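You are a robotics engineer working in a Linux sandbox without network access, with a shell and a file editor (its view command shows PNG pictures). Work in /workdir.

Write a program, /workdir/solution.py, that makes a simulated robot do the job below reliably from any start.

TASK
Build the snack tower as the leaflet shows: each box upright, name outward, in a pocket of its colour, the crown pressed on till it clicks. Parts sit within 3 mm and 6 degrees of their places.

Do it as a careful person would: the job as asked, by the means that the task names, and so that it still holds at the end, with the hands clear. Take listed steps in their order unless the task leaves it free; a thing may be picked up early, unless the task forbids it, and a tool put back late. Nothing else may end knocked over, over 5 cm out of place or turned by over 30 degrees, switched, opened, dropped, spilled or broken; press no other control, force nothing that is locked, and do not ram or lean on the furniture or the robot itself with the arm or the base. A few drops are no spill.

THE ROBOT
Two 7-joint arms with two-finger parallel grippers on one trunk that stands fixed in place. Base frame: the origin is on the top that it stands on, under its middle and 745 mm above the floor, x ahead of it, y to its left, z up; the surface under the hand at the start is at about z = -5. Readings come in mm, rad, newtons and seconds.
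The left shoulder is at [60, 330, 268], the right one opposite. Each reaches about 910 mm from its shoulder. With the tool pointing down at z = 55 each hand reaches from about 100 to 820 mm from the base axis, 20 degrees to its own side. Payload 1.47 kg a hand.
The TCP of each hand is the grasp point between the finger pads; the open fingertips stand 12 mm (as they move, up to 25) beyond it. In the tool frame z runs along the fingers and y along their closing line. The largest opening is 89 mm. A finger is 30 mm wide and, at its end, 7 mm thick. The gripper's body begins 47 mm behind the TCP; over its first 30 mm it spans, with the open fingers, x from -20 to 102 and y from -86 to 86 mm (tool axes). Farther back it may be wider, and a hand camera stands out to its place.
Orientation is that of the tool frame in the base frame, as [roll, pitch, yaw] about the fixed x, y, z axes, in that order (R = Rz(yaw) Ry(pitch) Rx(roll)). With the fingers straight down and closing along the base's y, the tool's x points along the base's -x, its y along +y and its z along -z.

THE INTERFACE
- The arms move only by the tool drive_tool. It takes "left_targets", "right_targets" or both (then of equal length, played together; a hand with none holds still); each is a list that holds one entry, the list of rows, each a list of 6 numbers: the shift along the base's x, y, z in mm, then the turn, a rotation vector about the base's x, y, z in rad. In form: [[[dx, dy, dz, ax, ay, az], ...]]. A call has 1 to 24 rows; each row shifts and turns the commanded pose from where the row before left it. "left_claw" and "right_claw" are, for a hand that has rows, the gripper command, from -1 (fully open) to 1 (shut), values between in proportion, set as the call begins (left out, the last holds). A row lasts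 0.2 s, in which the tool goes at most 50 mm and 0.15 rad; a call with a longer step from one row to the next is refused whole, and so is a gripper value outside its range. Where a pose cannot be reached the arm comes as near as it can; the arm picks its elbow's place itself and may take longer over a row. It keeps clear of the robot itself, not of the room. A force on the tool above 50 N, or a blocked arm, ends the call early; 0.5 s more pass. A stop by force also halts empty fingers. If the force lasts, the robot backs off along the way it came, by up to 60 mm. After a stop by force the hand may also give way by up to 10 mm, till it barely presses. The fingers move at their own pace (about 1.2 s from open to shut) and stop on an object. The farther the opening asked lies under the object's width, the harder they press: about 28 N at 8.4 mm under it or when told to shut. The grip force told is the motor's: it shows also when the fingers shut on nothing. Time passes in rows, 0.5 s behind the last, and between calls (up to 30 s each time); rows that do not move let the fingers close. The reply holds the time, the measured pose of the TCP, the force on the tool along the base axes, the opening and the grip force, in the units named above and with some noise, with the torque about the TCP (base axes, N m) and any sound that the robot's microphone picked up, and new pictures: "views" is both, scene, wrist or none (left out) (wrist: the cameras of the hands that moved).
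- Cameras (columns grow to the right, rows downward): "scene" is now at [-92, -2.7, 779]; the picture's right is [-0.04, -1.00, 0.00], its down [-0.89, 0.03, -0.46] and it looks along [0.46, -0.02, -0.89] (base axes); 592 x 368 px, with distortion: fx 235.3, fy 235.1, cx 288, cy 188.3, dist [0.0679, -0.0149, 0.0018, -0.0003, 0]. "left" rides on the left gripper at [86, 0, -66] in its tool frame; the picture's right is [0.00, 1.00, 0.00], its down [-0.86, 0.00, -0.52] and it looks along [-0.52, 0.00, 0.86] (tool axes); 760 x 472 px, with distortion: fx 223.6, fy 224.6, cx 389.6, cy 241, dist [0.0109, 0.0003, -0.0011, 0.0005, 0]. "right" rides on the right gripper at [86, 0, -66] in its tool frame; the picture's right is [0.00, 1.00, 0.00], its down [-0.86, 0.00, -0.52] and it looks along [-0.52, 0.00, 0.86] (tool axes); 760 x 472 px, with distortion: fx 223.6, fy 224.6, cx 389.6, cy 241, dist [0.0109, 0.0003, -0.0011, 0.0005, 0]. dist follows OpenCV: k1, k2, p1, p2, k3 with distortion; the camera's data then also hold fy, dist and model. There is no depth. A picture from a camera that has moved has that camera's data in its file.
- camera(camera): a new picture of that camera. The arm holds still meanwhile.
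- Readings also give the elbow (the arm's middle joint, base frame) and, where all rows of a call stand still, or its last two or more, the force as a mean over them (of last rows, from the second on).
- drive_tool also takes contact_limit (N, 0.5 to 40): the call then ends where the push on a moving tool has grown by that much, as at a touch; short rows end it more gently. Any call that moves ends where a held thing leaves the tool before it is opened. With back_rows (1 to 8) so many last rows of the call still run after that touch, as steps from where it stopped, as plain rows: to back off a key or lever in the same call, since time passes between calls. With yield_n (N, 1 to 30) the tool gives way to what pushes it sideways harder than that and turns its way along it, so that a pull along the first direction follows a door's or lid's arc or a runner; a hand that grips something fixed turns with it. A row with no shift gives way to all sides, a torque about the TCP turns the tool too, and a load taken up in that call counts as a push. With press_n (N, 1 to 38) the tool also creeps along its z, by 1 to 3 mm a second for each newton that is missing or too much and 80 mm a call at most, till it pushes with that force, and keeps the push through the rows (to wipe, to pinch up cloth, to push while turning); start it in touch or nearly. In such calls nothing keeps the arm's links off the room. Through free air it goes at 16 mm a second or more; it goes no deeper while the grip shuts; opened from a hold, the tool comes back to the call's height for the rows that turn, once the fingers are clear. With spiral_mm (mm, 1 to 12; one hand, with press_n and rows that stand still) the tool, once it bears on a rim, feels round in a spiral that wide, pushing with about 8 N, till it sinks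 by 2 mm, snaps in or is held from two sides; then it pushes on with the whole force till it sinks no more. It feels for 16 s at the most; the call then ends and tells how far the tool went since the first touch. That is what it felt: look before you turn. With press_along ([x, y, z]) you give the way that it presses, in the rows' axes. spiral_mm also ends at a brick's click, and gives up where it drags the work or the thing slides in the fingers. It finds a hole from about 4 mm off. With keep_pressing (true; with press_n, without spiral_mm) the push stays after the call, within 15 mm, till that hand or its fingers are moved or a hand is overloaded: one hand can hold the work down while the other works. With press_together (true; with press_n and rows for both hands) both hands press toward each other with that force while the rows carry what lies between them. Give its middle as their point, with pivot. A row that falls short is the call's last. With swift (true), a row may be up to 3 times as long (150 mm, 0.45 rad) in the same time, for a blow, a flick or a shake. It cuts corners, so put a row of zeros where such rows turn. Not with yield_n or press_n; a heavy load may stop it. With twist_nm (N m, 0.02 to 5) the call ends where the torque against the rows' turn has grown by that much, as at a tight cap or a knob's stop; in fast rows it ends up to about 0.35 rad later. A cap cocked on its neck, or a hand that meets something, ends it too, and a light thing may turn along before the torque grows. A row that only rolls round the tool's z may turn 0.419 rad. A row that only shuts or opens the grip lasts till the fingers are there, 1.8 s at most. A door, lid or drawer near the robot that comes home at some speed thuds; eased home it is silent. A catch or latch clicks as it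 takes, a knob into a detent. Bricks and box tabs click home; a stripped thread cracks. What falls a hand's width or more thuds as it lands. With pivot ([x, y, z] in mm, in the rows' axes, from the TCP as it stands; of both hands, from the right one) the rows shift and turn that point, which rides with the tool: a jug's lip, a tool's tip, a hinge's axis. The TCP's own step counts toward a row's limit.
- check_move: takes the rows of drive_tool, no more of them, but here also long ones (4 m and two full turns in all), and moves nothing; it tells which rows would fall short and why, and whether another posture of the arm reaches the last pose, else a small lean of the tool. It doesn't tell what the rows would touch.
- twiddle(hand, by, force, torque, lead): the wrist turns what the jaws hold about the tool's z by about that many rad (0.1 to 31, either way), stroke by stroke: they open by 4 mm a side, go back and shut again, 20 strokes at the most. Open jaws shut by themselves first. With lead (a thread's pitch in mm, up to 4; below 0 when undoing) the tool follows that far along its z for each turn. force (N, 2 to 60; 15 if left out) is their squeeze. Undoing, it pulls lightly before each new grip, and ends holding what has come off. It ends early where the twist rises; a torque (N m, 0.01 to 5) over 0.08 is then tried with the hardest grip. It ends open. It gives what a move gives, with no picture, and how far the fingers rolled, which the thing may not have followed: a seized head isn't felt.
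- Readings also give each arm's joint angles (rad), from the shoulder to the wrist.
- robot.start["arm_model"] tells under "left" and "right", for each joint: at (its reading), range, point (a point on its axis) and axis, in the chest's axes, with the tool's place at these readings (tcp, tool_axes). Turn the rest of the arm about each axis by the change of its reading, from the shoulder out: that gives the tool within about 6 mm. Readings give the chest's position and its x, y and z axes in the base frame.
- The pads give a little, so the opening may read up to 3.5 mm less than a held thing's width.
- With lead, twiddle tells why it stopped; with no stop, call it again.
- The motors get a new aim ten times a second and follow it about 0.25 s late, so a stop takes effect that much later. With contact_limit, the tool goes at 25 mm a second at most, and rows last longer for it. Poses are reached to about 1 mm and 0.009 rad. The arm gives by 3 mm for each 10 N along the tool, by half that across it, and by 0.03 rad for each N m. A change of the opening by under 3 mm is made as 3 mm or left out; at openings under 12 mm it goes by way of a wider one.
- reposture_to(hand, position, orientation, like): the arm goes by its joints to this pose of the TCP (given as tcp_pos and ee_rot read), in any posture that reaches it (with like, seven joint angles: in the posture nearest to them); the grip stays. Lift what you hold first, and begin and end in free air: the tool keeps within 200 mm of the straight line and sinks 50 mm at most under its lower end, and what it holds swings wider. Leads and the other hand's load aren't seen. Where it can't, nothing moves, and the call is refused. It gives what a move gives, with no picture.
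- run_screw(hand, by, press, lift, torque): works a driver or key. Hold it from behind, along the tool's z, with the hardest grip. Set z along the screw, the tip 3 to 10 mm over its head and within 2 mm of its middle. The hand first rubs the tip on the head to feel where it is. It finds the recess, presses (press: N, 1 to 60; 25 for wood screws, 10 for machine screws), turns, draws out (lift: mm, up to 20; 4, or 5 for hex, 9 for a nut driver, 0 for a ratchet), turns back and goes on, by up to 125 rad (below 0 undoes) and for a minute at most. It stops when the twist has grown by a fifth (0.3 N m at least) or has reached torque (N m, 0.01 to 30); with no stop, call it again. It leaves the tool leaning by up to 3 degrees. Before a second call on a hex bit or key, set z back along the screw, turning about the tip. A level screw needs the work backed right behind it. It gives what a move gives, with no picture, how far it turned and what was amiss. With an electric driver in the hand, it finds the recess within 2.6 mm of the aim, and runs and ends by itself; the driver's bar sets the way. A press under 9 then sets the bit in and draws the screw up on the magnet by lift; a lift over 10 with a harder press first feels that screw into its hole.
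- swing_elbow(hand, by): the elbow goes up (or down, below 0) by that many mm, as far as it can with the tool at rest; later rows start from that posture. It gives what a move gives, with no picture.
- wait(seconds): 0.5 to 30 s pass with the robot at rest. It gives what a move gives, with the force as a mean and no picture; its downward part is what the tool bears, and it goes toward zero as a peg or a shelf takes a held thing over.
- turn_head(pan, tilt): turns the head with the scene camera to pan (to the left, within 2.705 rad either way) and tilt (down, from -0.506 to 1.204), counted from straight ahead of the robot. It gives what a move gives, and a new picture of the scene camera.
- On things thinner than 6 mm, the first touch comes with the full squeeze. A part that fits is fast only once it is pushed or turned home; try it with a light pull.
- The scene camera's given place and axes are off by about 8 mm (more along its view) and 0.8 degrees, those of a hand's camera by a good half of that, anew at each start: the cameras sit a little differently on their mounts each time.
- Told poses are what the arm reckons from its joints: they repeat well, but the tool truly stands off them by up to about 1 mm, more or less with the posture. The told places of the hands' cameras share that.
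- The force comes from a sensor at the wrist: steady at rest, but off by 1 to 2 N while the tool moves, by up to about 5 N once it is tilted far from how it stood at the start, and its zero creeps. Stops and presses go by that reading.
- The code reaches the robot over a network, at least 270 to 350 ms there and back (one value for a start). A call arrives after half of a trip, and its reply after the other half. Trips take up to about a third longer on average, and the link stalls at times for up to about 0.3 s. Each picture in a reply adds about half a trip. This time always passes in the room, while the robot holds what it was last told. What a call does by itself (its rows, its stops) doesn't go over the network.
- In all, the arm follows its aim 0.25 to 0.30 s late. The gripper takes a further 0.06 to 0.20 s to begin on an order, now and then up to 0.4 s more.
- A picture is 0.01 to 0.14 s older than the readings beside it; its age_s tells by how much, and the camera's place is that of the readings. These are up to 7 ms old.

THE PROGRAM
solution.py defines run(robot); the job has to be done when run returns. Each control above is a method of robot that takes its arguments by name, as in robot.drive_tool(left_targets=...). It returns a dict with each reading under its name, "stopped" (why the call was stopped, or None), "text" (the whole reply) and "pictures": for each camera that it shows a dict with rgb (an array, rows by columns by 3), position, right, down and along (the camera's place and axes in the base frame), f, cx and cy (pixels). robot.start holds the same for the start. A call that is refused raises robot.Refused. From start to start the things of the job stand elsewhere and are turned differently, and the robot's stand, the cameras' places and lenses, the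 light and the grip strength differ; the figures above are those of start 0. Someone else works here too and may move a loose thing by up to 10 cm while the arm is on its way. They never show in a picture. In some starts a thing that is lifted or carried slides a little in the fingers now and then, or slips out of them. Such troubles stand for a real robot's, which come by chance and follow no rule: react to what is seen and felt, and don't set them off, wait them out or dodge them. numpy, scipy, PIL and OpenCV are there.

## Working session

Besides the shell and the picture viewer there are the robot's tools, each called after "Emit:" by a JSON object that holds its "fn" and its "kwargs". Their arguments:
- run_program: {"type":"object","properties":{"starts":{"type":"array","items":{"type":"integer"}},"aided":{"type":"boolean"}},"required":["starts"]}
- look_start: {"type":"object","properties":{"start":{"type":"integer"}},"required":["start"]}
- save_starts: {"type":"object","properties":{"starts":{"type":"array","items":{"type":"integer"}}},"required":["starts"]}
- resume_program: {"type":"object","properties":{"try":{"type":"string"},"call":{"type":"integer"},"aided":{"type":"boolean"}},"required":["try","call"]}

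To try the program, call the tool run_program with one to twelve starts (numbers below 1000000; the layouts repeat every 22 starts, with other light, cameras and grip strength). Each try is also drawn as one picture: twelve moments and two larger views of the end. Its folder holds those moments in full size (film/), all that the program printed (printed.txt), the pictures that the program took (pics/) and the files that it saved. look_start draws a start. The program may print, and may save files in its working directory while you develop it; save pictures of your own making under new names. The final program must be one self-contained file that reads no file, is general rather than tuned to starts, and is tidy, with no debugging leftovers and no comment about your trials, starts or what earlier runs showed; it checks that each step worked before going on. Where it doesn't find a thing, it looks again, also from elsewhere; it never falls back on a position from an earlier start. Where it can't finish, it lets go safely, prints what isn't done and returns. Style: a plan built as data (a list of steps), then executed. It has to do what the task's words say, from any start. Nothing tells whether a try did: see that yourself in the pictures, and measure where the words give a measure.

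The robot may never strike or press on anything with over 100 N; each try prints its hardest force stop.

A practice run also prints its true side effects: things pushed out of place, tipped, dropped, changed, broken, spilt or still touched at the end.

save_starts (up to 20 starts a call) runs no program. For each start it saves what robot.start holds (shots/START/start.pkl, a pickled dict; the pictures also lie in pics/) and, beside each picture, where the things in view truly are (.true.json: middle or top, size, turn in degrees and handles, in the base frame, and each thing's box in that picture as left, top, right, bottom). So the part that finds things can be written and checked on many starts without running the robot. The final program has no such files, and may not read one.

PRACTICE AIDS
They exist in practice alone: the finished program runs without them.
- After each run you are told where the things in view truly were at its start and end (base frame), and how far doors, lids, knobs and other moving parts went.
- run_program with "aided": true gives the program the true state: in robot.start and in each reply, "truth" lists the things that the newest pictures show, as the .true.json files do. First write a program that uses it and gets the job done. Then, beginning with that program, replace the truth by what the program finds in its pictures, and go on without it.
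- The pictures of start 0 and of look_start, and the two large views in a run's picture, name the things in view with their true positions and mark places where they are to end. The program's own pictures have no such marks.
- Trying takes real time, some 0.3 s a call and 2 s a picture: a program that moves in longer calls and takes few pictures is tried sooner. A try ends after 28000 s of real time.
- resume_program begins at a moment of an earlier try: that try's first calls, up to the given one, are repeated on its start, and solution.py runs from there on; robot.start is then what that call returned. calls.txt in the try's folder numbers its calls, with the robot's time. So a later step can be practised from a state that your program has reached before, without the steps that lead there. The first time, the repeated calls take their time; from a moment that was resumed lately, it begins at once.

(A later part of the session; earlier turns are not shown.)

```bash
cd /workdir && cat src/80_builder.py
```

```text
# ---------------------------------------------------------------- doing the job

SURVEY = [("left", 400, 330, 180), ("left", 330, 130, -140), ("left", 430, 40, -70),
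          ("left", 400, 200, 25), ("right", 270, -610, 150), ("right", 450, -330, 180),
          ("right", 330, -130, 140), ("right", 450, -480, 20)]
ATTEMPTS = 20


class Builder:
    """Carries out the steps of the plan."""

    def __init__(self, robot):
        self.rig, self.scene = Rig(robot), Scene()
        self.planner = Planner(self.scene)
        self.done, self.surveys, self.origin = [], 0, None

    # Moving about and looking

    def travel(self, arm, joints):
        """Takes an arm to a posture through free air, with the other arm out of the way."""
        if joints is not PARKED:
            self.park(arm.other)
        arm.withdraw()
        hand = hand_balls(round(arm.gap))
        if arm.load:
            hand = np.r_[hand, carried_balls(arm.held, arm.load.shape.beads)]
        route = find_route(Space(self.scene, [arm.load]), arm.side, arm.joints, joints, hand,
                           robot_balls(arm.other.side, arm.other.joints))
        if route is None:
            raise OutOfReach(f"there is no clear way for the {arm.side} arm")
        try:
            for posture in route:
                arm.go(posture)
        except Blocked:
            self.scene.fence = self.scene.fence - 60
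            for thing in self.scene.known([arm.load]):
                self.scene.fence_in(thing)
            raise

    def park(self, arm):
        if abs(arm.joints - PARKED).max() > 0.2:
            self.travel(arm, PARKED)

    def view_from(self, side, joints):
        arm = self.rig.arms[side]
        self.travel(arm, joints)
        if arm.gap < 88:
            arm.set_gap(89)
        return arm.look()

    def survey_views(self, paired):
        """Views of the whole table, each time from other angles."""
        views, aside = [], (0, 25, -25)[self.surveys % 3]
        self.surveys += 1
        for side, x, y, heading in SURVEY:
            tool = frame((x, y, 320), turn(2, (heading + aside) * DEG) @ DOWN)
            joints = joints_for(side, tool)
            if joints is not None and Space(self.scene).room(robot_balls(side, joints)[3:]) > 10:
                with suppress(OutOfReach):
                    pair = [self.view_from(side, joints)]
                    if paired:
                        self.rig.arms[side].glide(tool @ frame(40 * Y))
                        pair.append(self.rig.arms[side].look())
                    views += pair
        return views

    def views_around(self, point, sides=SIDES):
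        """Near views of a point from up to three sides."""
        views = []
        for heading in CHANCE.uniform(0, 2 * np.pi) + 2 * np.pi * spread(3, 1):
            for side, joints in self.planner.lookouts(point, heading, sides):
                with suppress(OutOfReach):
                    views.append(self.view_from(side, joints))
                    break
        return views

    def view_tower(self, part):
        """Finds the tower anew in views from all sides of one of its parts."""
        views = self.views_around(part.pose[:3, 3] + 30 * Z)
        self.scene.tower_in_doubt = not views or not self.scene.find_tower(views)
        if self.scene.tower_in_doubt:
            raise Setback("the tower is not to be seen")
        return views

    def find(self, thing):
        """Looks for a thing around where it was last seen, then all over the table."""
        scene, thing.pose = self.scene, None
        if thing.last_place is not None:
            point = scene.ground_under(thing.last_place)
            scene.search(thing, self.views_around(point), scene.spots(point))
        if thing.pose is None:
            scene.search(thing, self.survey_views(False), scene.spots())
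        if thing.pose is None:
            raise Setback(f"the {thing.name} is nowhere to be seen")

    # Handling the parts

    @contextmanager
    def visit(self, arm, station):
        """Brings the arm over a station; one that proves out of reach is not planned again."""
        try:
            self.travel(arm, station.joints)
            arm.check_reach(station.tool)
            arm.way_out = arm.tool
            yield
        except OutOfReach:
            self.planner.failures.append((arm.side, station.tool))
            raise

    def arm_for(self, move):
        if move is None:
            self.planner.failures.clear()
            raise Setback("no hand can get at the part")
        return self.rig.arms[move.side]

    def approach(self, arm, move):
        """Looks at the thing twice on the way down to it; returns the tool's pose in the grip."""
        scene, thing, station = self.scene, move.source.thing, move.pick
        for is_last in (False, True):
            view = arm.look()
            if thing.seat:
                self.check_site(thing.seat, view)
            found = thing.seat or scene.track(thing, [view], facing=True)
            if not found:
                scene.forget(thing)
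            if scene.review(view, [thing]) or not found:
                raise Setback("a part is no longer where it was")
            tool = thing.pose @ move.grip.tool
            if not is_near(tool, station.tool, 6, 10):
                raise Setback(f"the {thing.name} stands otherwise than it did")
            if not is_last:
                heights = (carried(thing.pose, thing.shape.points) - tool[:3, 3]) @ station.way
                arm.glide(frame(np.clip(heights.max() + 30, 35, 60) * station.way) @ tool)
        return tool

    def take(self, arm, move):
        """Closes the hand on a thing."""
        thing, grip, station = move.source.thing, move.grip, move.pick
        arm.set_gap(station.opening)
        with self.visit(arm, station):
            tool = self.approach(arm, move)
            if arm.feel(frame(-grip.dip * Z) @ tool, 5) and not is_near(arm.tool, tool, 3, 3):
                raise OutOfReach(f"the hand met something beside the {thing.name}")
            arm.way_out = frame(HOVER * station.way) @ tool
            arm.set_gap(grip.width - thing.kind.squeeze)
            if not arm.is_gripping() or not -5 < arm.gap - grip.width < 5 + grip.slack:
                arm.set_gap(station.opening)
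                self.scene.forget(thing)
                raise OutOfReach(f"the hand missed the {thing.name}")
        offset = (inverse(arm.tool) @ tool)[:3, 3] * (1, 0, 1)
        arm.load, arm.held, self.origin = thing, frame(offset) @ inverse(grip.tool), thing.pose
        thing.parent, thing.seat, self.rig.clicked = None, None, False

    def sight(self, arm, site):
        """Sees how the load sits in the hand; returns the tool's pose that puts it at the site."""
        scene, thing, view = self.scene, arm.load, arm.look()
        held = scene.track_in_hand(thing, view, arm.held)
        arm.held = arm.held if held is None else held
        if site.seat is None:
            return site.pose @ inverse(arm.held)
        if held is None:
            raise OutOfReach(f"the {thing.name} has shifted in the hand")
        self.check_site(site.seat, view)
        return frame(thing.kind.slides * Z) @ scene.seat_pose(site.seat) @ inverse(arm.held)

    def check_site(self, seat, view):
        under = self.scene.the(seat.step.sighted_by)
        if not self.scene.track(under, [view], loose(1, 1, 1)):
            self.scene.tower_in_doubt = True
            raise OutOfReach(f"the {under.name} is no longer where it was")

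    def sink(self, arm, tool):
        """Lowers the load from just above its seat; tells whether it went all the way in.

        A hoop that catches is not felt, but it is seen to swivel in the fingers.
        """
        thing, home = arm.load, tool[2, 3] + 5.5
        caught = arm.feel(frame((thing.kind.sinks - 5) * Z) @ tool, 1.2, 3)
        if "hoop" in thing.name and not caught:
            arm.feel(frame(max(thing.kind.sinks - 14, 0) * Z) @ tool, 2, 3)
            held = self.scene.track_in_hand(thing, arm.look(), arm.held)
            caught = held is None or apart(held, arm.held)[1] > 3 * DEG
        if thing.kind.slides:
            return not caught and is_near(arm.tool, tool, 1.5, 2)
        if not caught:
            arm.feel(frame(-4 * Z) @ tool, 2, 4)
        if thing.name in ("drum", "tier") and arm.tool[2, 3] > home:
            arm.drive([np.zeros(6)] * 3, press_n=8, spiral_mm=4, press_along=[0, 0, -1])
            if arm.tool[2, 3] > home:
                arm.drive([np.r_[8 * Z, 0, 0, 0]])
            arm.aim = arm.tool[:3, 3]
        return arm.tool[2, 3] < home

    def lower(self, arm, site, station):
        """Lowers the load until it rests; if it misses its seat, tries again close by.

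        A pocket's edge can pass for that of a box, so each try starts from the first sighting.
        """
        thing = arm.load
        above = frame(((thing.kind.sinks if site.seat or thing.name == "topper" else 2) + 6) * Z)
        tool, held = self.sight(arm, site), arm.held
        if not is_near(tool, station.tool, 15, 20):
            raise Setback(f"the {thing.name} has shifted in the hand")
        arm.feel(above @ tool, 5)
        for x, y, degrees in thing.kind.nudges:
            if "box" in thing.name:
                arm.held = held
            nudge = site.pose @ frame((x, y, 0), turn(2, degrees * DEG)) @ inverse(site.pose)
            tool = nudge @ self.sight(arm, site)
            if not is_near(frame(arm.aim, arm.tool[:3, :3]), above @ tool, 0.3, 0.5):
                arm.glide(frame(np.r_[tool[:2, 3], arm.aim[2]], tool[:3, :3]))
            if site.seat is None:
                arm.feel(frame(-4 * Z) @ tool, 2, 4)
            if site.seat is None or self.sink(arm, tool):
                return
            arm.glide(above @ tool)
        raise OutOfReach(f"the {thing.name} does not go down")

    def let_go(self, arm, site, station):
        """Opens the hand, draws it back and checks that the thing stands at the site."""
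        scene, thing, arm.load = self.scene, arm.load, None
        scene.move(thing, arm.tool @ arm.held)
        arm.way_out = frame(arm.aim + HOVER * station.way, arm.tool[:3, :3])
        arm.set_gap(station.opening)
        arm.withdraw()
        view = arm.look()
        if site.seat:
            self.check_site(site.seat, view)
        scene.move(thing, scene.seat_pose(site.seat) if site.seat else site.pose)
        is_hidden = site.seat and thing.kind.handles
        if not (is_hidden or self.rig.clicked or scene.track(thing, [view])):
            scene.forget(thing)
            raise Setback(f"the {thing.name} did not stay where it was put")
        if site.seat:
            scene.settle(thing, site.seat)

    def put(self, arm, site, station):
        with self.visit(arm, station):
            self.lower(arm, site, station)
        self.let_go(arm, site, station)

    def carry(self, move):
        arm = self.arm_for(move)
        if move.grip.width:
            self.take(arm, move)
            self.put(arm, move.goal, move.place)
        else:
            self.shove(arm, move)

    def shove(self, arm, move):
        """Pushes a thing along the table with shut fingers."""
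        arm.set_gap(0)
        with self.visit(arm, move.pick):
            if arm.feel(self.approach(arm, move), 5):
                raise OutOfReach(f"the hand met something beside the {move.source.thing.name}")
            arm.feel(move.place.tool, 5)
            arm.way_out = frame(HOVER * move.place.way) @ arm.tool
        self.find(move.source.thing)

    def slide(self, move, lift):
        """Moves a thing a short way, lifting it by so many mm only."""
        arm = self.arm_for(move)
        self.take(arm, move)
        tool = frame(arm.aim + lift * Z, arm.tool[:3, :3])
        arm.glide(tool)
        twist = twist_between(move.source.pose, move.goal.pose)
        for share in np.linspace(0, 1, int(length(twist[3:]) / 0.25) + 2)[1:]:
            arm.feel(nudged(move.source.pose, share * twist) @ inverse(move.source.pose) @ tool, 5)
        arm.feel(frame(-(lift + 3) * Z) @ arm.tool, 2, 8)
        self.let_go(arm, move.goal, move.place)

    def set_aside(self, arm):
        """Puts the load back where it came from, or else on a free spot, to be looked at anew."""
        thing, grips = arm.load, [Grip(inverse(arm.held), arm.gap + 2, 0)]
        thing.faced = False
        self.scene.move(thing, self.origin)
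        origin, _ = self.planner.sites(thing, grips=grips)
        others = self.planner.free_sites(origin, [arm.side], self.origin[:3, 3], thing.kind.rests)
        for site in chain([origin], *others):
            if np.isfinite(site.least_costs[0]) and site.station(arm.side, 0):
                return self.put(arm, site, site.station(arm.side, 0))
        raise Setback(f"there is no place to put the {thing.name} down")

    def empty_hands(self):
        for arm in self.rig.arms.values():
            arm.withdraw()
            if arm.load:
                self.set_aside(arm)

    def recover(self):
        """Empties the hands, finds what is missing and puts back what has left its seat."""
        self.empty_hands()
        if self.scene.tower_in_doubt:
            self.view_tower(self.scene.the("base"))
        for thing in self.scene.things:
            if thing.pose is None or not (thing.faced or thing.seat or thing.name == "base"):
                self.find(thing)
        for step in self.done:
            if step.action == "fit":
                self.fit(step)

    # The actions of the plan

    def survey(self, step):
        """Finds the parts and the clutter, and calibrates the cameras on the base."""
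        scene, views = self.scene, self.survey_views(True)
        if not scene.read_survey(views):
            raise Setback(f"there is no base to be seen on the {step.part}")
        for side in SIDES[::-1]:
            views += self.views_around(scene.the("base").pose[:3, 3], [side])
        scene.refine(views)

    def stand(self, step):
        """Slides the base clear of the robot if need be, and chooses its front."""
        move = self.planner.base_shift()
        if move:
            self.slide(move, 6)
        self.scene.move(self.scene.the(step.part), self.planner.base_front())

    def fit(self, step):
        """Brings all parts of a kind into their seats."""
        for _ in range(ATTEMPTS):
            things = [thing for thing in self.scene.named(step.part) if thing.seat is None]
            if not things:
                return
            things = [thing for thing in things if self.scene.is_on_tower(thing)] or things
            move = self.planner.next_move(things, self.scene.free_seats(step))
            if move is None:
                self.scene.forget(things[0])
            self.carry(move)
        raise Setback(f"the {step.part} does not come to sit right")

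    def inspect(self, step):
        """Checks that a part, and those fitted to it, are in their seats."""
        part = self.scene.the(step.part)
        for thing in self.scene.check_seats(part, self.view_tower(part)):
            raise Setback(f"a {thing.name} is out of its seat")

    def centre(self, step):
        """Shifts a part that has play in its seat until it sits in the middle."""
        thing = self.scene.the(step.part)
        for distance, degrees in ((1.8, 3.5), (2, 4), (2.3, 5), (2.7, 5.5)):
            self.inspect(step)
            source, _ = self.planner.sites(thing, grips=thing.kind.handles)
            goal = source.moved(self.scene.seat_pose(thing.seat), thing.seat)
            if is_near(frame(thing.pose[:3, 3] * (1, 1, 0) + goal.pose[2, 3] * Z, thing.pose[:3, :3]),
                       goal.pose, distance, degrees):
                return
            self.slide(self.planner.best_move([(source, goal)]), 2.5)
        raise Setback(f"the {thing.name} does not stay in the middle")

    def press(self, step):
        """Presses on the part with shut fingers until it clicks."""
        thing = self.scene.the(step.part)
        top = thing.shape.points[:, 2].max()
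        site, _ = self.planner.sites(thing, grips=grips_at(top * Z, ALL_ROUND, 0, depth=-4, most=0))
        if not self.rig.clicked:
            move = self.planner.best_move([(site, site)])
            arm = self.arm_for(move)
            arm.set_gap(0)
            with self.visit(arm, move.pick):
                arm.feel(frame(-8 * Z) @ self.approach(arm, move), 5)
                rest, touch = arm.reading("ft_force")[2], arm.reading("tcp_pos")
                for _ in range(30):
                    drift = arm.reading("tcp_pos") - touch
                    if self.rig.clicked or arm.reading("ft_force")[2] - rest > 40 or length(drift) > 9:
                        break
                    arm.drive([np.r_[-0.5 * drift[:2], -1.3, 0, 0, 0]])
                arm.withdraw()
        if not self.rig.clicked:
            self.scene.tower_in_doubt = True
            raise Setback(f"the {thing.name} did not click")

    def do(self, step):
        """Carries out a step, mending setbacks; tells whether that worked."""
        for _ in range(ATTEMPTS):
            try:
                if self.done:
                    self.recover()
                getattr(self, step.action)(step)
                self.done.append(step)
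                return True
            except Setback as setback:
                print(f"{step.action} {step.part}: {setback}")
        return False

    def retire(self):
        """Sets down whatever is still held and takes the hands away."""
        for _ in range(3):
            with suppress(Setback):
                self.empty_hands()
        for arm in self.rig.arms.values():
            with suppress(Setback):
                if arm.load:
                    arm.load, arm.way_out = None, arm.tool
                    arm.feel(frame((self.scene.table + 30 - arm.aim[2]) * Z) @ arm.tool, 5, 3)
                    arm.set_gap(arm.gap + 14)
                self.park(arm)


def run(robot):
    builder = Builder(robot)
    try:
        for step in PLAN:
            if not builder.do(step):
                break
    finally:
        builder.retire()
    undone = [f"{step.action} {step.part}" for step in PLAN[len(builder.done):]]
    print("Not done: " + ", ".join(undone) if undone else "The tower is built.")
```

```bash
cd /workdir && cat src/50_scene.py
```

```text
# ---------------------------------------------------------------- what stands where

ACROSS = np.arange(-1300, 1301, 20)


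class Thing:
    """A part: where it is (None: not known), and the part and seat that it has been fitted to."""

    def __init__(self, kind):
        self.kind, self.name, self.shape = kind, kind.name, kind.shape
        self.pose = self.last_place = self.parent = self.seat = None
        self.faced = False

    @property
    def play(self):
        """How its pose may be off: a thing that does not stand may also have rolled or tipped."""
        middle = rotated(self.pose, self.shape.points.mean(0))
        return self.kind.play if self.pose[2, 2] > 0.99 else free_about(middle, 1.5, 4)


class Finding(namedtuple("Finding", "pose quality support weight count")):
    """A fitted pose: how well the colours of so many pixels and so many edge points bear it out."""

    @property
    def merit(self):
        return 0.6 * min(self.quality, 1.3) + self.support

    @property
    def is_credible(self):
        return self.support > 1 or self.support > 0.45 and (self.merit > 0.8 or self.weight < 160)


class Scene:
    """What the program knows of the table.

    fence: how far ahead the arms may swing at each y of ACROSS.  A bare wall shows in no stereo
    pair and may stand at a slant, so they go farther out only where a part lies.
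    """

    def __init__(self):
        self.table, self.tower_in_doubt = 0.0, False
        self.things = [Thing(kind) for kind in KINDS.values() for _ in range(kind.count)]
        self.clutter = cKDTree(lattice(np.arange(150, 900, 30), np.arange(-900, 900, 30), [200]))
        self.table_spots, self.fence = np.zeros((0, 3)), 680 - abs(ACROSS) / 4

    def named(self, name):
        return [thing for thing in self.things if thing.name == name]

    def the(self, name):
        return self.named(name)[0]

    def known(self, but=()):
        return [thing for thing in self.things if thing.pose is not None and thing not in but]

    def bodies(self, but=()):
        return [(thing.shape, thing.pose, 1.0) for thing in self.known(but)]

    def points(self, but=()):
        return np.concatenate([np.zeros((0, 3))] + [carried(thing.pose, thing.shape.points)
                                                    for thing in self.known(but)])

    def move(self, thing, pose):
        """Notes a new pose; what has been fitted to the thing goes along."""
        for other in self.known():
            if other.parent is thing:
                self.move(other, pose @ inverse(thing.pose) @ other.pose)
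        thing.pose, thing.last_place = pose, pose[:3, 3]

    def forget(self, thing):
        """Notes that a thing is not where it was; the tower is later sought as a whole."""
        if thing.name == "base" or any(other.parent is thing for other in self.things):
            self.tower_in_doubt = True
        else:
            thing.pose = thing.parent = thing.seat = None

    def family(self, thing):
        """The thing and all that has been fitted to it."""
        return [thing] + [part for other in self.things if other.parent is thing
                          for part in self.family(other)]

    def unit_of(self, thing):
        """The thing and the parts that sit directly on it, which are sighted together."""
        return [thing] + [other for other in self.things if other.parent is thing]

    def is_on_tower(self, thing):
        points = carried(inverse(self.the("base").pose) @ thing.pose, thing.shape.points)
        return length(points[:, :2]).min() < 90

    def depth_in_table(self, thing, pose):
        return max(self.table - carried(pose, thing.shape.points)[:, 2].min(), 0)

    def outline(self, thing):
        parts = self.unit_of(thing)
        return Assembly(parts) if parts[1:] else thing.shape

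    def unexplained(self, views, but=()):
        """The views with their labels, less the pixels that the known things account for."""
        pictures = [(view, view.labels.copy()) for view in views]
        for view, labels in pictures:
            for thing in self.known(but):
                view.blank(labels, thing.shape, thing.pose)
        return pictures

    def shown_match(self, thing, pictures, pose):
        """How well the colours match on those patches of the thing that nothing hides."""
        shape, bodies = self.outline(thing), self.bodies(self.unit_of(thing))
        alone = shape is thing.shape
        if not (alone and thing.name in ("base", "tier")):
            bodies.append((shape, pose, -1.0))
        match = colour_match(pictures, thinned(shape.patches, 500 if alone else 3000), pose,
                             bodies=bodies)
        return match._replace(quality=match.quality / (thing.kind.usual_quality if alone else 0.8))

    def judge(self, thing, pictures, pose, freedom):
        """Fits the thing near a pose; a merit above 1 means that it is there."""
        views = [view for view, _ in pictures]
        fit = fit_edges(views, self.outline(thing), pose, freedom, self.bodies(self.unit_of(thing)))
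        match = self.shown_match(thing, pictures, fit.pose)
        support = fit.support / thing.kind.usual_support if fit.count > 14 else 0.7 * (match.quality > 0.4)
        support *= self.depth_in_table(thing, fit.pose) < 5
        return Finding(fit.pose, match.quality, support, match.weight, fit.count)

    def track(self, thing, views, freedom=None, facing=False):
        """Fits the thing anew near its known pose; False if the views show that it is not there."""
        pictures = [(view, view.labels) for view in views]
        freedom = thing.play if freedom is None else freedom
        finding = self.judge(thing, pictures, thing.pose, freedom)
        if finding.count < 20 and (finding.weight < 60 or thing.seat and finding.quality > -0.2):
            return True
        if finding.merit < 1.1 and finding.support < 0.9:
            pose = fit_colours(self.unexplained(views, self.family(thing)), self.outline(thing),
                               thing.pose, 3 * freedom)
            other = self.judge(thing, pictures, pose, freedom)
            if other.merit > finding.merit + 0.15 and other.support > finding.support and other.count > 14:
                finding = other
        if finding.is_credible:
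            self.move(thing, self.face(thing, pictures, finding.pose) if facing else finding.pose)
        return finding.is_credible

    def track_in_hand(self, thing, view, held):
        """The thing's pose in the tool's frame, or None.

        The grip narrows a box, so only its edges from finger to finger are used, and only a clear
        shift counts.
        """
        self.move(thing, view.tool @ held)
        if not thing.kind.swivel:
            thing.shape = thing.shape.edges_along(held[1, :3])
        found = self.track(thing, [view], play_in_hand(view.tool, thing.pose, thing.kind.swivel))
        thing.shape, seen = thing.kind.shape, inverse(view.tool) @ thing.pose
        if not found:
            return None
        return held if is_near(held, seen, *thing.kind.blur) else seen

    def review(self, view, but):
        """Forgets the loose things under the camera that are gone; tells whether there are any."""
        gone = []
        for thing in self.known(but):
            if thing.parent is None and unit(view.eye[:3, 3] - thing.pose[:3, 3])[2] > 0.72:
                match = self.shown_match(thing, [(view, view.labels)], thing.pose)
                in_view = (view.read(view.labels, carried(thing.pose, thing.shape.points)) != UNSEEN).mean()
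                if (in_view > 0.5 and match.weight > 250 and match.quality < 0.3
                        and not self.track(thing, [view])):
                    gone.append(thing)
        for thing in gone:
            self.forget(thing)
        return bool(gone)

    def settle(self, thing, seat):
        """Notes whether the thing, as last seen, is in the seat."""
        seated = is_near(thing.pose, self.seat_pose(seat), 5, 180 if thing.kind.handles else 10)
        thing.parent, thing.seat = (self.the(seat.step.on), seat) if seated else (None, None)

    def find_tower(self, views):
        """Finds the base, with all that is on it, near where it was."""
        base = self.the("base")
        if self.track(base, views, loose(2, 2, 1)):
            return True
        skin, whole, was = Shape(), Assembly(self.family(base)), base.pose
        points = carried(was, whole.patches[:, :3] + unit(whole.patches[:, 3:6]))
        bodies = self.bodies([base])
        skin.patches = whole.patches[np.any([view.shows(points, bodies) for view in views], 0)]
        pictures = self.unexplained(views, self.family(base))
        for guess in colour_guesses(pictures, skin, np.eye(4), self.spots(was[:3, 3]), 3):
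            poses = guess @ spin(np.radians(QUARTERS))
            gains = colour_match(pictures, skin.patches, poses).gain
            self.move(base, poses[np.argmax(gains * (1 + 0.01 * poses[:, :, 0] @ was[:, 0]))])
            if self.track(base, views, loose(3, 4)):
                return True
        self.move(base, was)
        return False

    def check_seats(self, under, views):
        """Looks at a part and those fitted to it; returns the ones that are out of their seats."""
        parts = [thing for thing in self.family(self.the("base")) if thing.seat
                 and (under in (thing, thing.parent) or thing is under.parent and thing.name == "tier")]
        for thing in parts:
            seat, is_bare = thing.seat, not self.family(thing)[1:]
            if is_bare:
                self.move(thing, self.seat_pose(seat))
            if not self.track(thing, views, loose(1.7, 3, 1.5, 0.7), facing=True):
                self.forget(thing)
            elif is_bare:
                self.settle(thing, seat)
        return [thing for thing in parts if thing.seat is None]

    def face(self, thing, pictures, pose):
        """Chooses among the poses that share one outline; notes whether the choice was clear."""
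        poses = pose @ thing.kind.twins
        bodies = self.bodies([thing]) + [(thing.kind.plain_part, pose, 2.0)]
        gains, qualities, weights = colour_match(pictures, thing.kind.telling_patches, poses,
                                                 bodies=bodies)
        best = gains.argmax()
        lead = gains[best] - max(np.median(gains), 0)
        clear = len(gains) == 1 or lead > 65
        if len(gains) > 2:
            clear = lead > 20 and (qualities[best] > 0.55 or weights[0] > 0.6 * weights[best]
                                   or not thing.faced)
            near = np.arange(best - 30, best + 31)
            peak = (gains.take(near, mode="wrap") - 0.6 * gains[best]).clip(1e-9)
            best = round(np.average(near, weights=peak)) % len(gains)
        if thing.faced and not clear:
            return pose
        thing.faced = clear
        return poses[best]

    def examine(self, thing, pictures, pose, freedom):
        """The best finding that a rough guess leads to."""
        first = self.judge(thing, pictures, pose, freedom)
        if first.merit < 0.6 or first.weight < 25:
            return first
        poses = first.pose @ thing.kind.vague_turns
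        if abs(first.pose[2, 2]) < 0.6:
            middle = frame(carried(first.pose, thing.shape.points).mean(0))
            poses = np.concatenate(middle @ thing.kind.vague_headings[:, None] @ inverse(middle) @ poses)
        others = [self.judge(thing, pictures, pose, freedom + loose(0, 2)) for pose in poses[1:]]
        best, thing.faced = max([first] + others, key=lambda finding: finding.merit), False
        return self.judge(thing, pictures, self.face(thing, pictures, best.pose), freedom / 2)

    def seek(self, thing, pictures, spots, count, may_have_fallen):
        """Poses in which the thing is seen at one of the spots, the surest first.

        The more freedom a guess had to suit the pictures, the more merit it needs.
        """
        trials = [(colour_guesses(pictures, thing.shape, rest, spots, count),
                   *((loose(2, 3, 0.7), 1.1) if rest[2, 2] == 1 else (loose(2, 3, 1.5, 2), 1.25)))
                  for rest in thing.kind.rests[:None if may_have_fallen else 1]]
        if may_have_fallen:
            trials.append((tumbled_guesses(pictures, thing.shape, spots, count), loose(2, 4, 2, 4), 1.35))
        scored = []
        for guesses, freedom, needed in trials:
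            for guess in guesses:
                finding = self.examine(thing, pictures, guess, freedom)
                sureness = min(1, finding.weight / 60, finding.count / 50 if needed > 1.2 else 1)
                scored.append((finding.merit * sureness - needed, finding.pose))
        return [pose for score, pose in sorted(scored, key=lambda pair: -pair[0]) if score > 0]

    def detect(self, name, views, spots, may_have_fallen=False):
        """Looks for the unknown things of a kind at the spots."""
        missing, taken = [thing for thing in self.named(name) if thing.pose is None], None
        while missing and taken != []:
            pictures, taken = self.unexplained(views), []
            for pose in self.seek(missing[0], pictures, spots, len(missing) + 3, may_have_fallen):
                middle = carried(pose, KINDS[name].shape.points).mean(0)
                if missing and all(length(middle - other) > 25 + 25 * may_have_fallen for other in taken):
                    thing = missing.pop()
                    if thing.last_place is None:
                        self.unclutter(carried(pose, thing.shape.points))
                    thing.faced = False
                    self.move(thing, self.face(thing, pictures, pose))
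                    taken.append(middle)
                    self.fence_in(thing)

    def unclutter(self, points):
        """Takes a part that the survey has overlooked out of the clutter."""
        self.clutter = cKDTree(self.clutter.data[cKDTree(points).query(self.clutter.data)[0] > 25])

    def fence_in(self, thing):
        x, y, _ = max(carried(thing.pose, thing.shape.points).tolist())
        self.fence = np.maximum(self.fence, x + 75 - abs(ACROSS - y) / 4)

    def free_seats(self, step):
        taken = [thing.seat for thing in self.things]
        return [Seat(step, turned) for turned in step.turns if Seat(step, turned) not in taken]

    def open_seats(self, thing):
        """The seats on the tower, as far as it is built, in which a lost thing may be."""
        tower = [part.name for part in self.family(self.the("base")) if part.pose is not None]
        return [seat for step in PLAN if step.part == thing.name and step.on in tower
                for seat in self.free_seats(step)]

    def doubtful_points(self):
        """The points that the lost things would take up in their seats."""
        return [carried(self.seat_pose(seat), thing.shape.points)
                for thing in self.things if thing.pose is None for seat in self.open_seats(thing)]

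    def ground_under(self, point):
        """Where a thing would land that fell from a point."""
        points = self.points()
        heights = points[length((points - point)[:, :2]) < 30, 2]
        return np.r_[point[:2], min(point[2], heights.max(initial=self.table))]

    def find_in_seats(self, thing, views):
        pictures = [(view, view.labels) for view in views]
        for seat in self.open_seats(thing):
            finding = self.judge(thing, pictures, self.seat_pose(seat), loose(1.5, 3, 1.5, 0.7))
            if finding.merit > 1.1 and finding.weight > 60 and finding.quality > 0.3:
                self.move(thing, self.face(thing, pictures, finding.pose))
                return self.settle(thing, seat)

    def search(self, thing, views, spots):
        """Looks for a lost thing in its seats, then standing or fallen at any of the spots."""
        for view in views:
            self.review(view, [])
        self.find_in_seats(thing, views)
        if thing.pose is None and thing.name == "topper":
            holder = self.the("holder")
            if holder.pose is not None and not self.track(holder, views):
                self.forget(holder)
            self.detect("holder", views, spots)
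            self.find_topper(views)
        self.detect(thing.name, views, spots, thing.name != "holder")

    def calibrate(self, views):
        """Learns the cameras' mounts and the table's height from the base and the tier."""
        things = [thing for thing in self.known() if thing.name in ("base", "tier")]
        lenses = list(dict.fromkeys(view.lens for view in views))
        for doubt in (6, 3, 1):
            sightings = [sighting_of(view, index, thing.shape, thing.pose, loose(doubt, doubt, doubt),
                                     self.bodies([thing]), 0.5)
                         for view in views for index, thing in enumerate(things)]
            for lens in lenses if doubt < 6 else ():
                view = finger_view([view for view in views if view.lens is lens])
                sightings.append(sighting_of(view, None, fingertip_shape(), view.tool,
                                             loose(1, 0, 2 * doubt), [], 0.1))
            poses = adjust(list(filter(None, sightings)), lenses, [thing.pose for thing in things])
            for thing, pose in zip(things, poses):
                self.move(thing, pose)
                self.table = pose[2, 3]

    def refine(self, views):
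        """Calibrates with all the views and fits the parts on the table anew."""
        self.calibrate(views)
        self.forget(self.the("topper"))
        for thing in self.known():
            self.move(thing, frame((self.table - thing.pose[2, 3]) * Z) @ thing.pose)
            self.track(thing, views, facing=True)
        self.find_topper(views)

    def read_survey(self, views):
        """Finds the parts and the clutter in pairs of views; False if even the base is missing."""
        for lens in {view.lens for view in views}:
            lens.balance([view for view in views if view.lens is lens])
        base, pictures = self.the("base"), self.unexplained(views[::2])
        pose = max(colour_guesses(pictures, base.shape, np.eye(4), self.spots(), 4),
                   key=lambda pose: colour_match(pictures, base.shape.patches, pose).gain)
        self.move(base, pose)
        self.calibrate(views)
        base.pose = None
        for name in KINDS:
            if name != "topper":
                self.detect(name, views[::2], self.spots())
            if base.pose is None:
                return False
            if name == "tier":
                self.calibrate(views)
        self.refine(views)
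        points = survey_points(views, self.table)
        robot = np.concatenate([view.balls for view in views[::2]])
        for centre in np.unique(robot, axis=0):
            points = points[length(points - centre[:3]) > centre[3] + 25]
        ours = cKDTree(np.r_[self.points(), TRUNK.data])
        self.clutter = cKDTree(solid_clutter(points[ours.query(points)[0] > 25], self.table))
        self.map_table()
        return True

    def map_table(self):
        """Notes the spots that are surely on the table: those well between the parts and the arms."""
        hull = Delaunay(np.r_[self.points()[::20], list(SHOULDERS.values())][:, :2])
        spots = self.spots()
        around = spots[:, None, :2] + lattice((-45, 45), (-45, 45))
        self.table_spots = spots[(hull.find_simplex(around) >= 0).all(1)]

    def seat_pose(self, seat):
        step, degrees = seat
        front = self.the(step.facing).pose[:3, 0]
        heading = np.arctan2(front[1], front[0]) + degrees * DEG
        return (frame(self.the(step.on).pose[:3, 3], turn(2, heading))
                @ frame((0, -step.radius, step.height)))

    def spots(self, near=None):
        spots = lattice(np.arange(-100, 850, 12), np.arange(-850, 750, 12), [self.table])
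        return spots if near is None else spots[length((spots - near)[:, :2]) < 220]

    def find_topper(self, views):
        """Looks for the topper in its holder."""
        topper, holder = self.the("topper"), self.the("holder")
        if holder.pose is not None:
            pictures = self.unexplained(views, [topper])
            poses = holder.pose @ frame(12 * Z, turn(2, np.arange(0, 360, 10) * DEG))
            gains = colour_match(pictures, topper.shape.patches, poses).gain
            finding = max((self.judge(topper, pictures, pose, loose(0.5, 5, 0, 2))
                           for pose in poses[np.argsort(-gains)[:4]]), key=lambda each: each.merit)
            if finding.merit > 1:
                topper.faced = False
                self.move(topper, self.face(topper, pictures, finding.pose))
```

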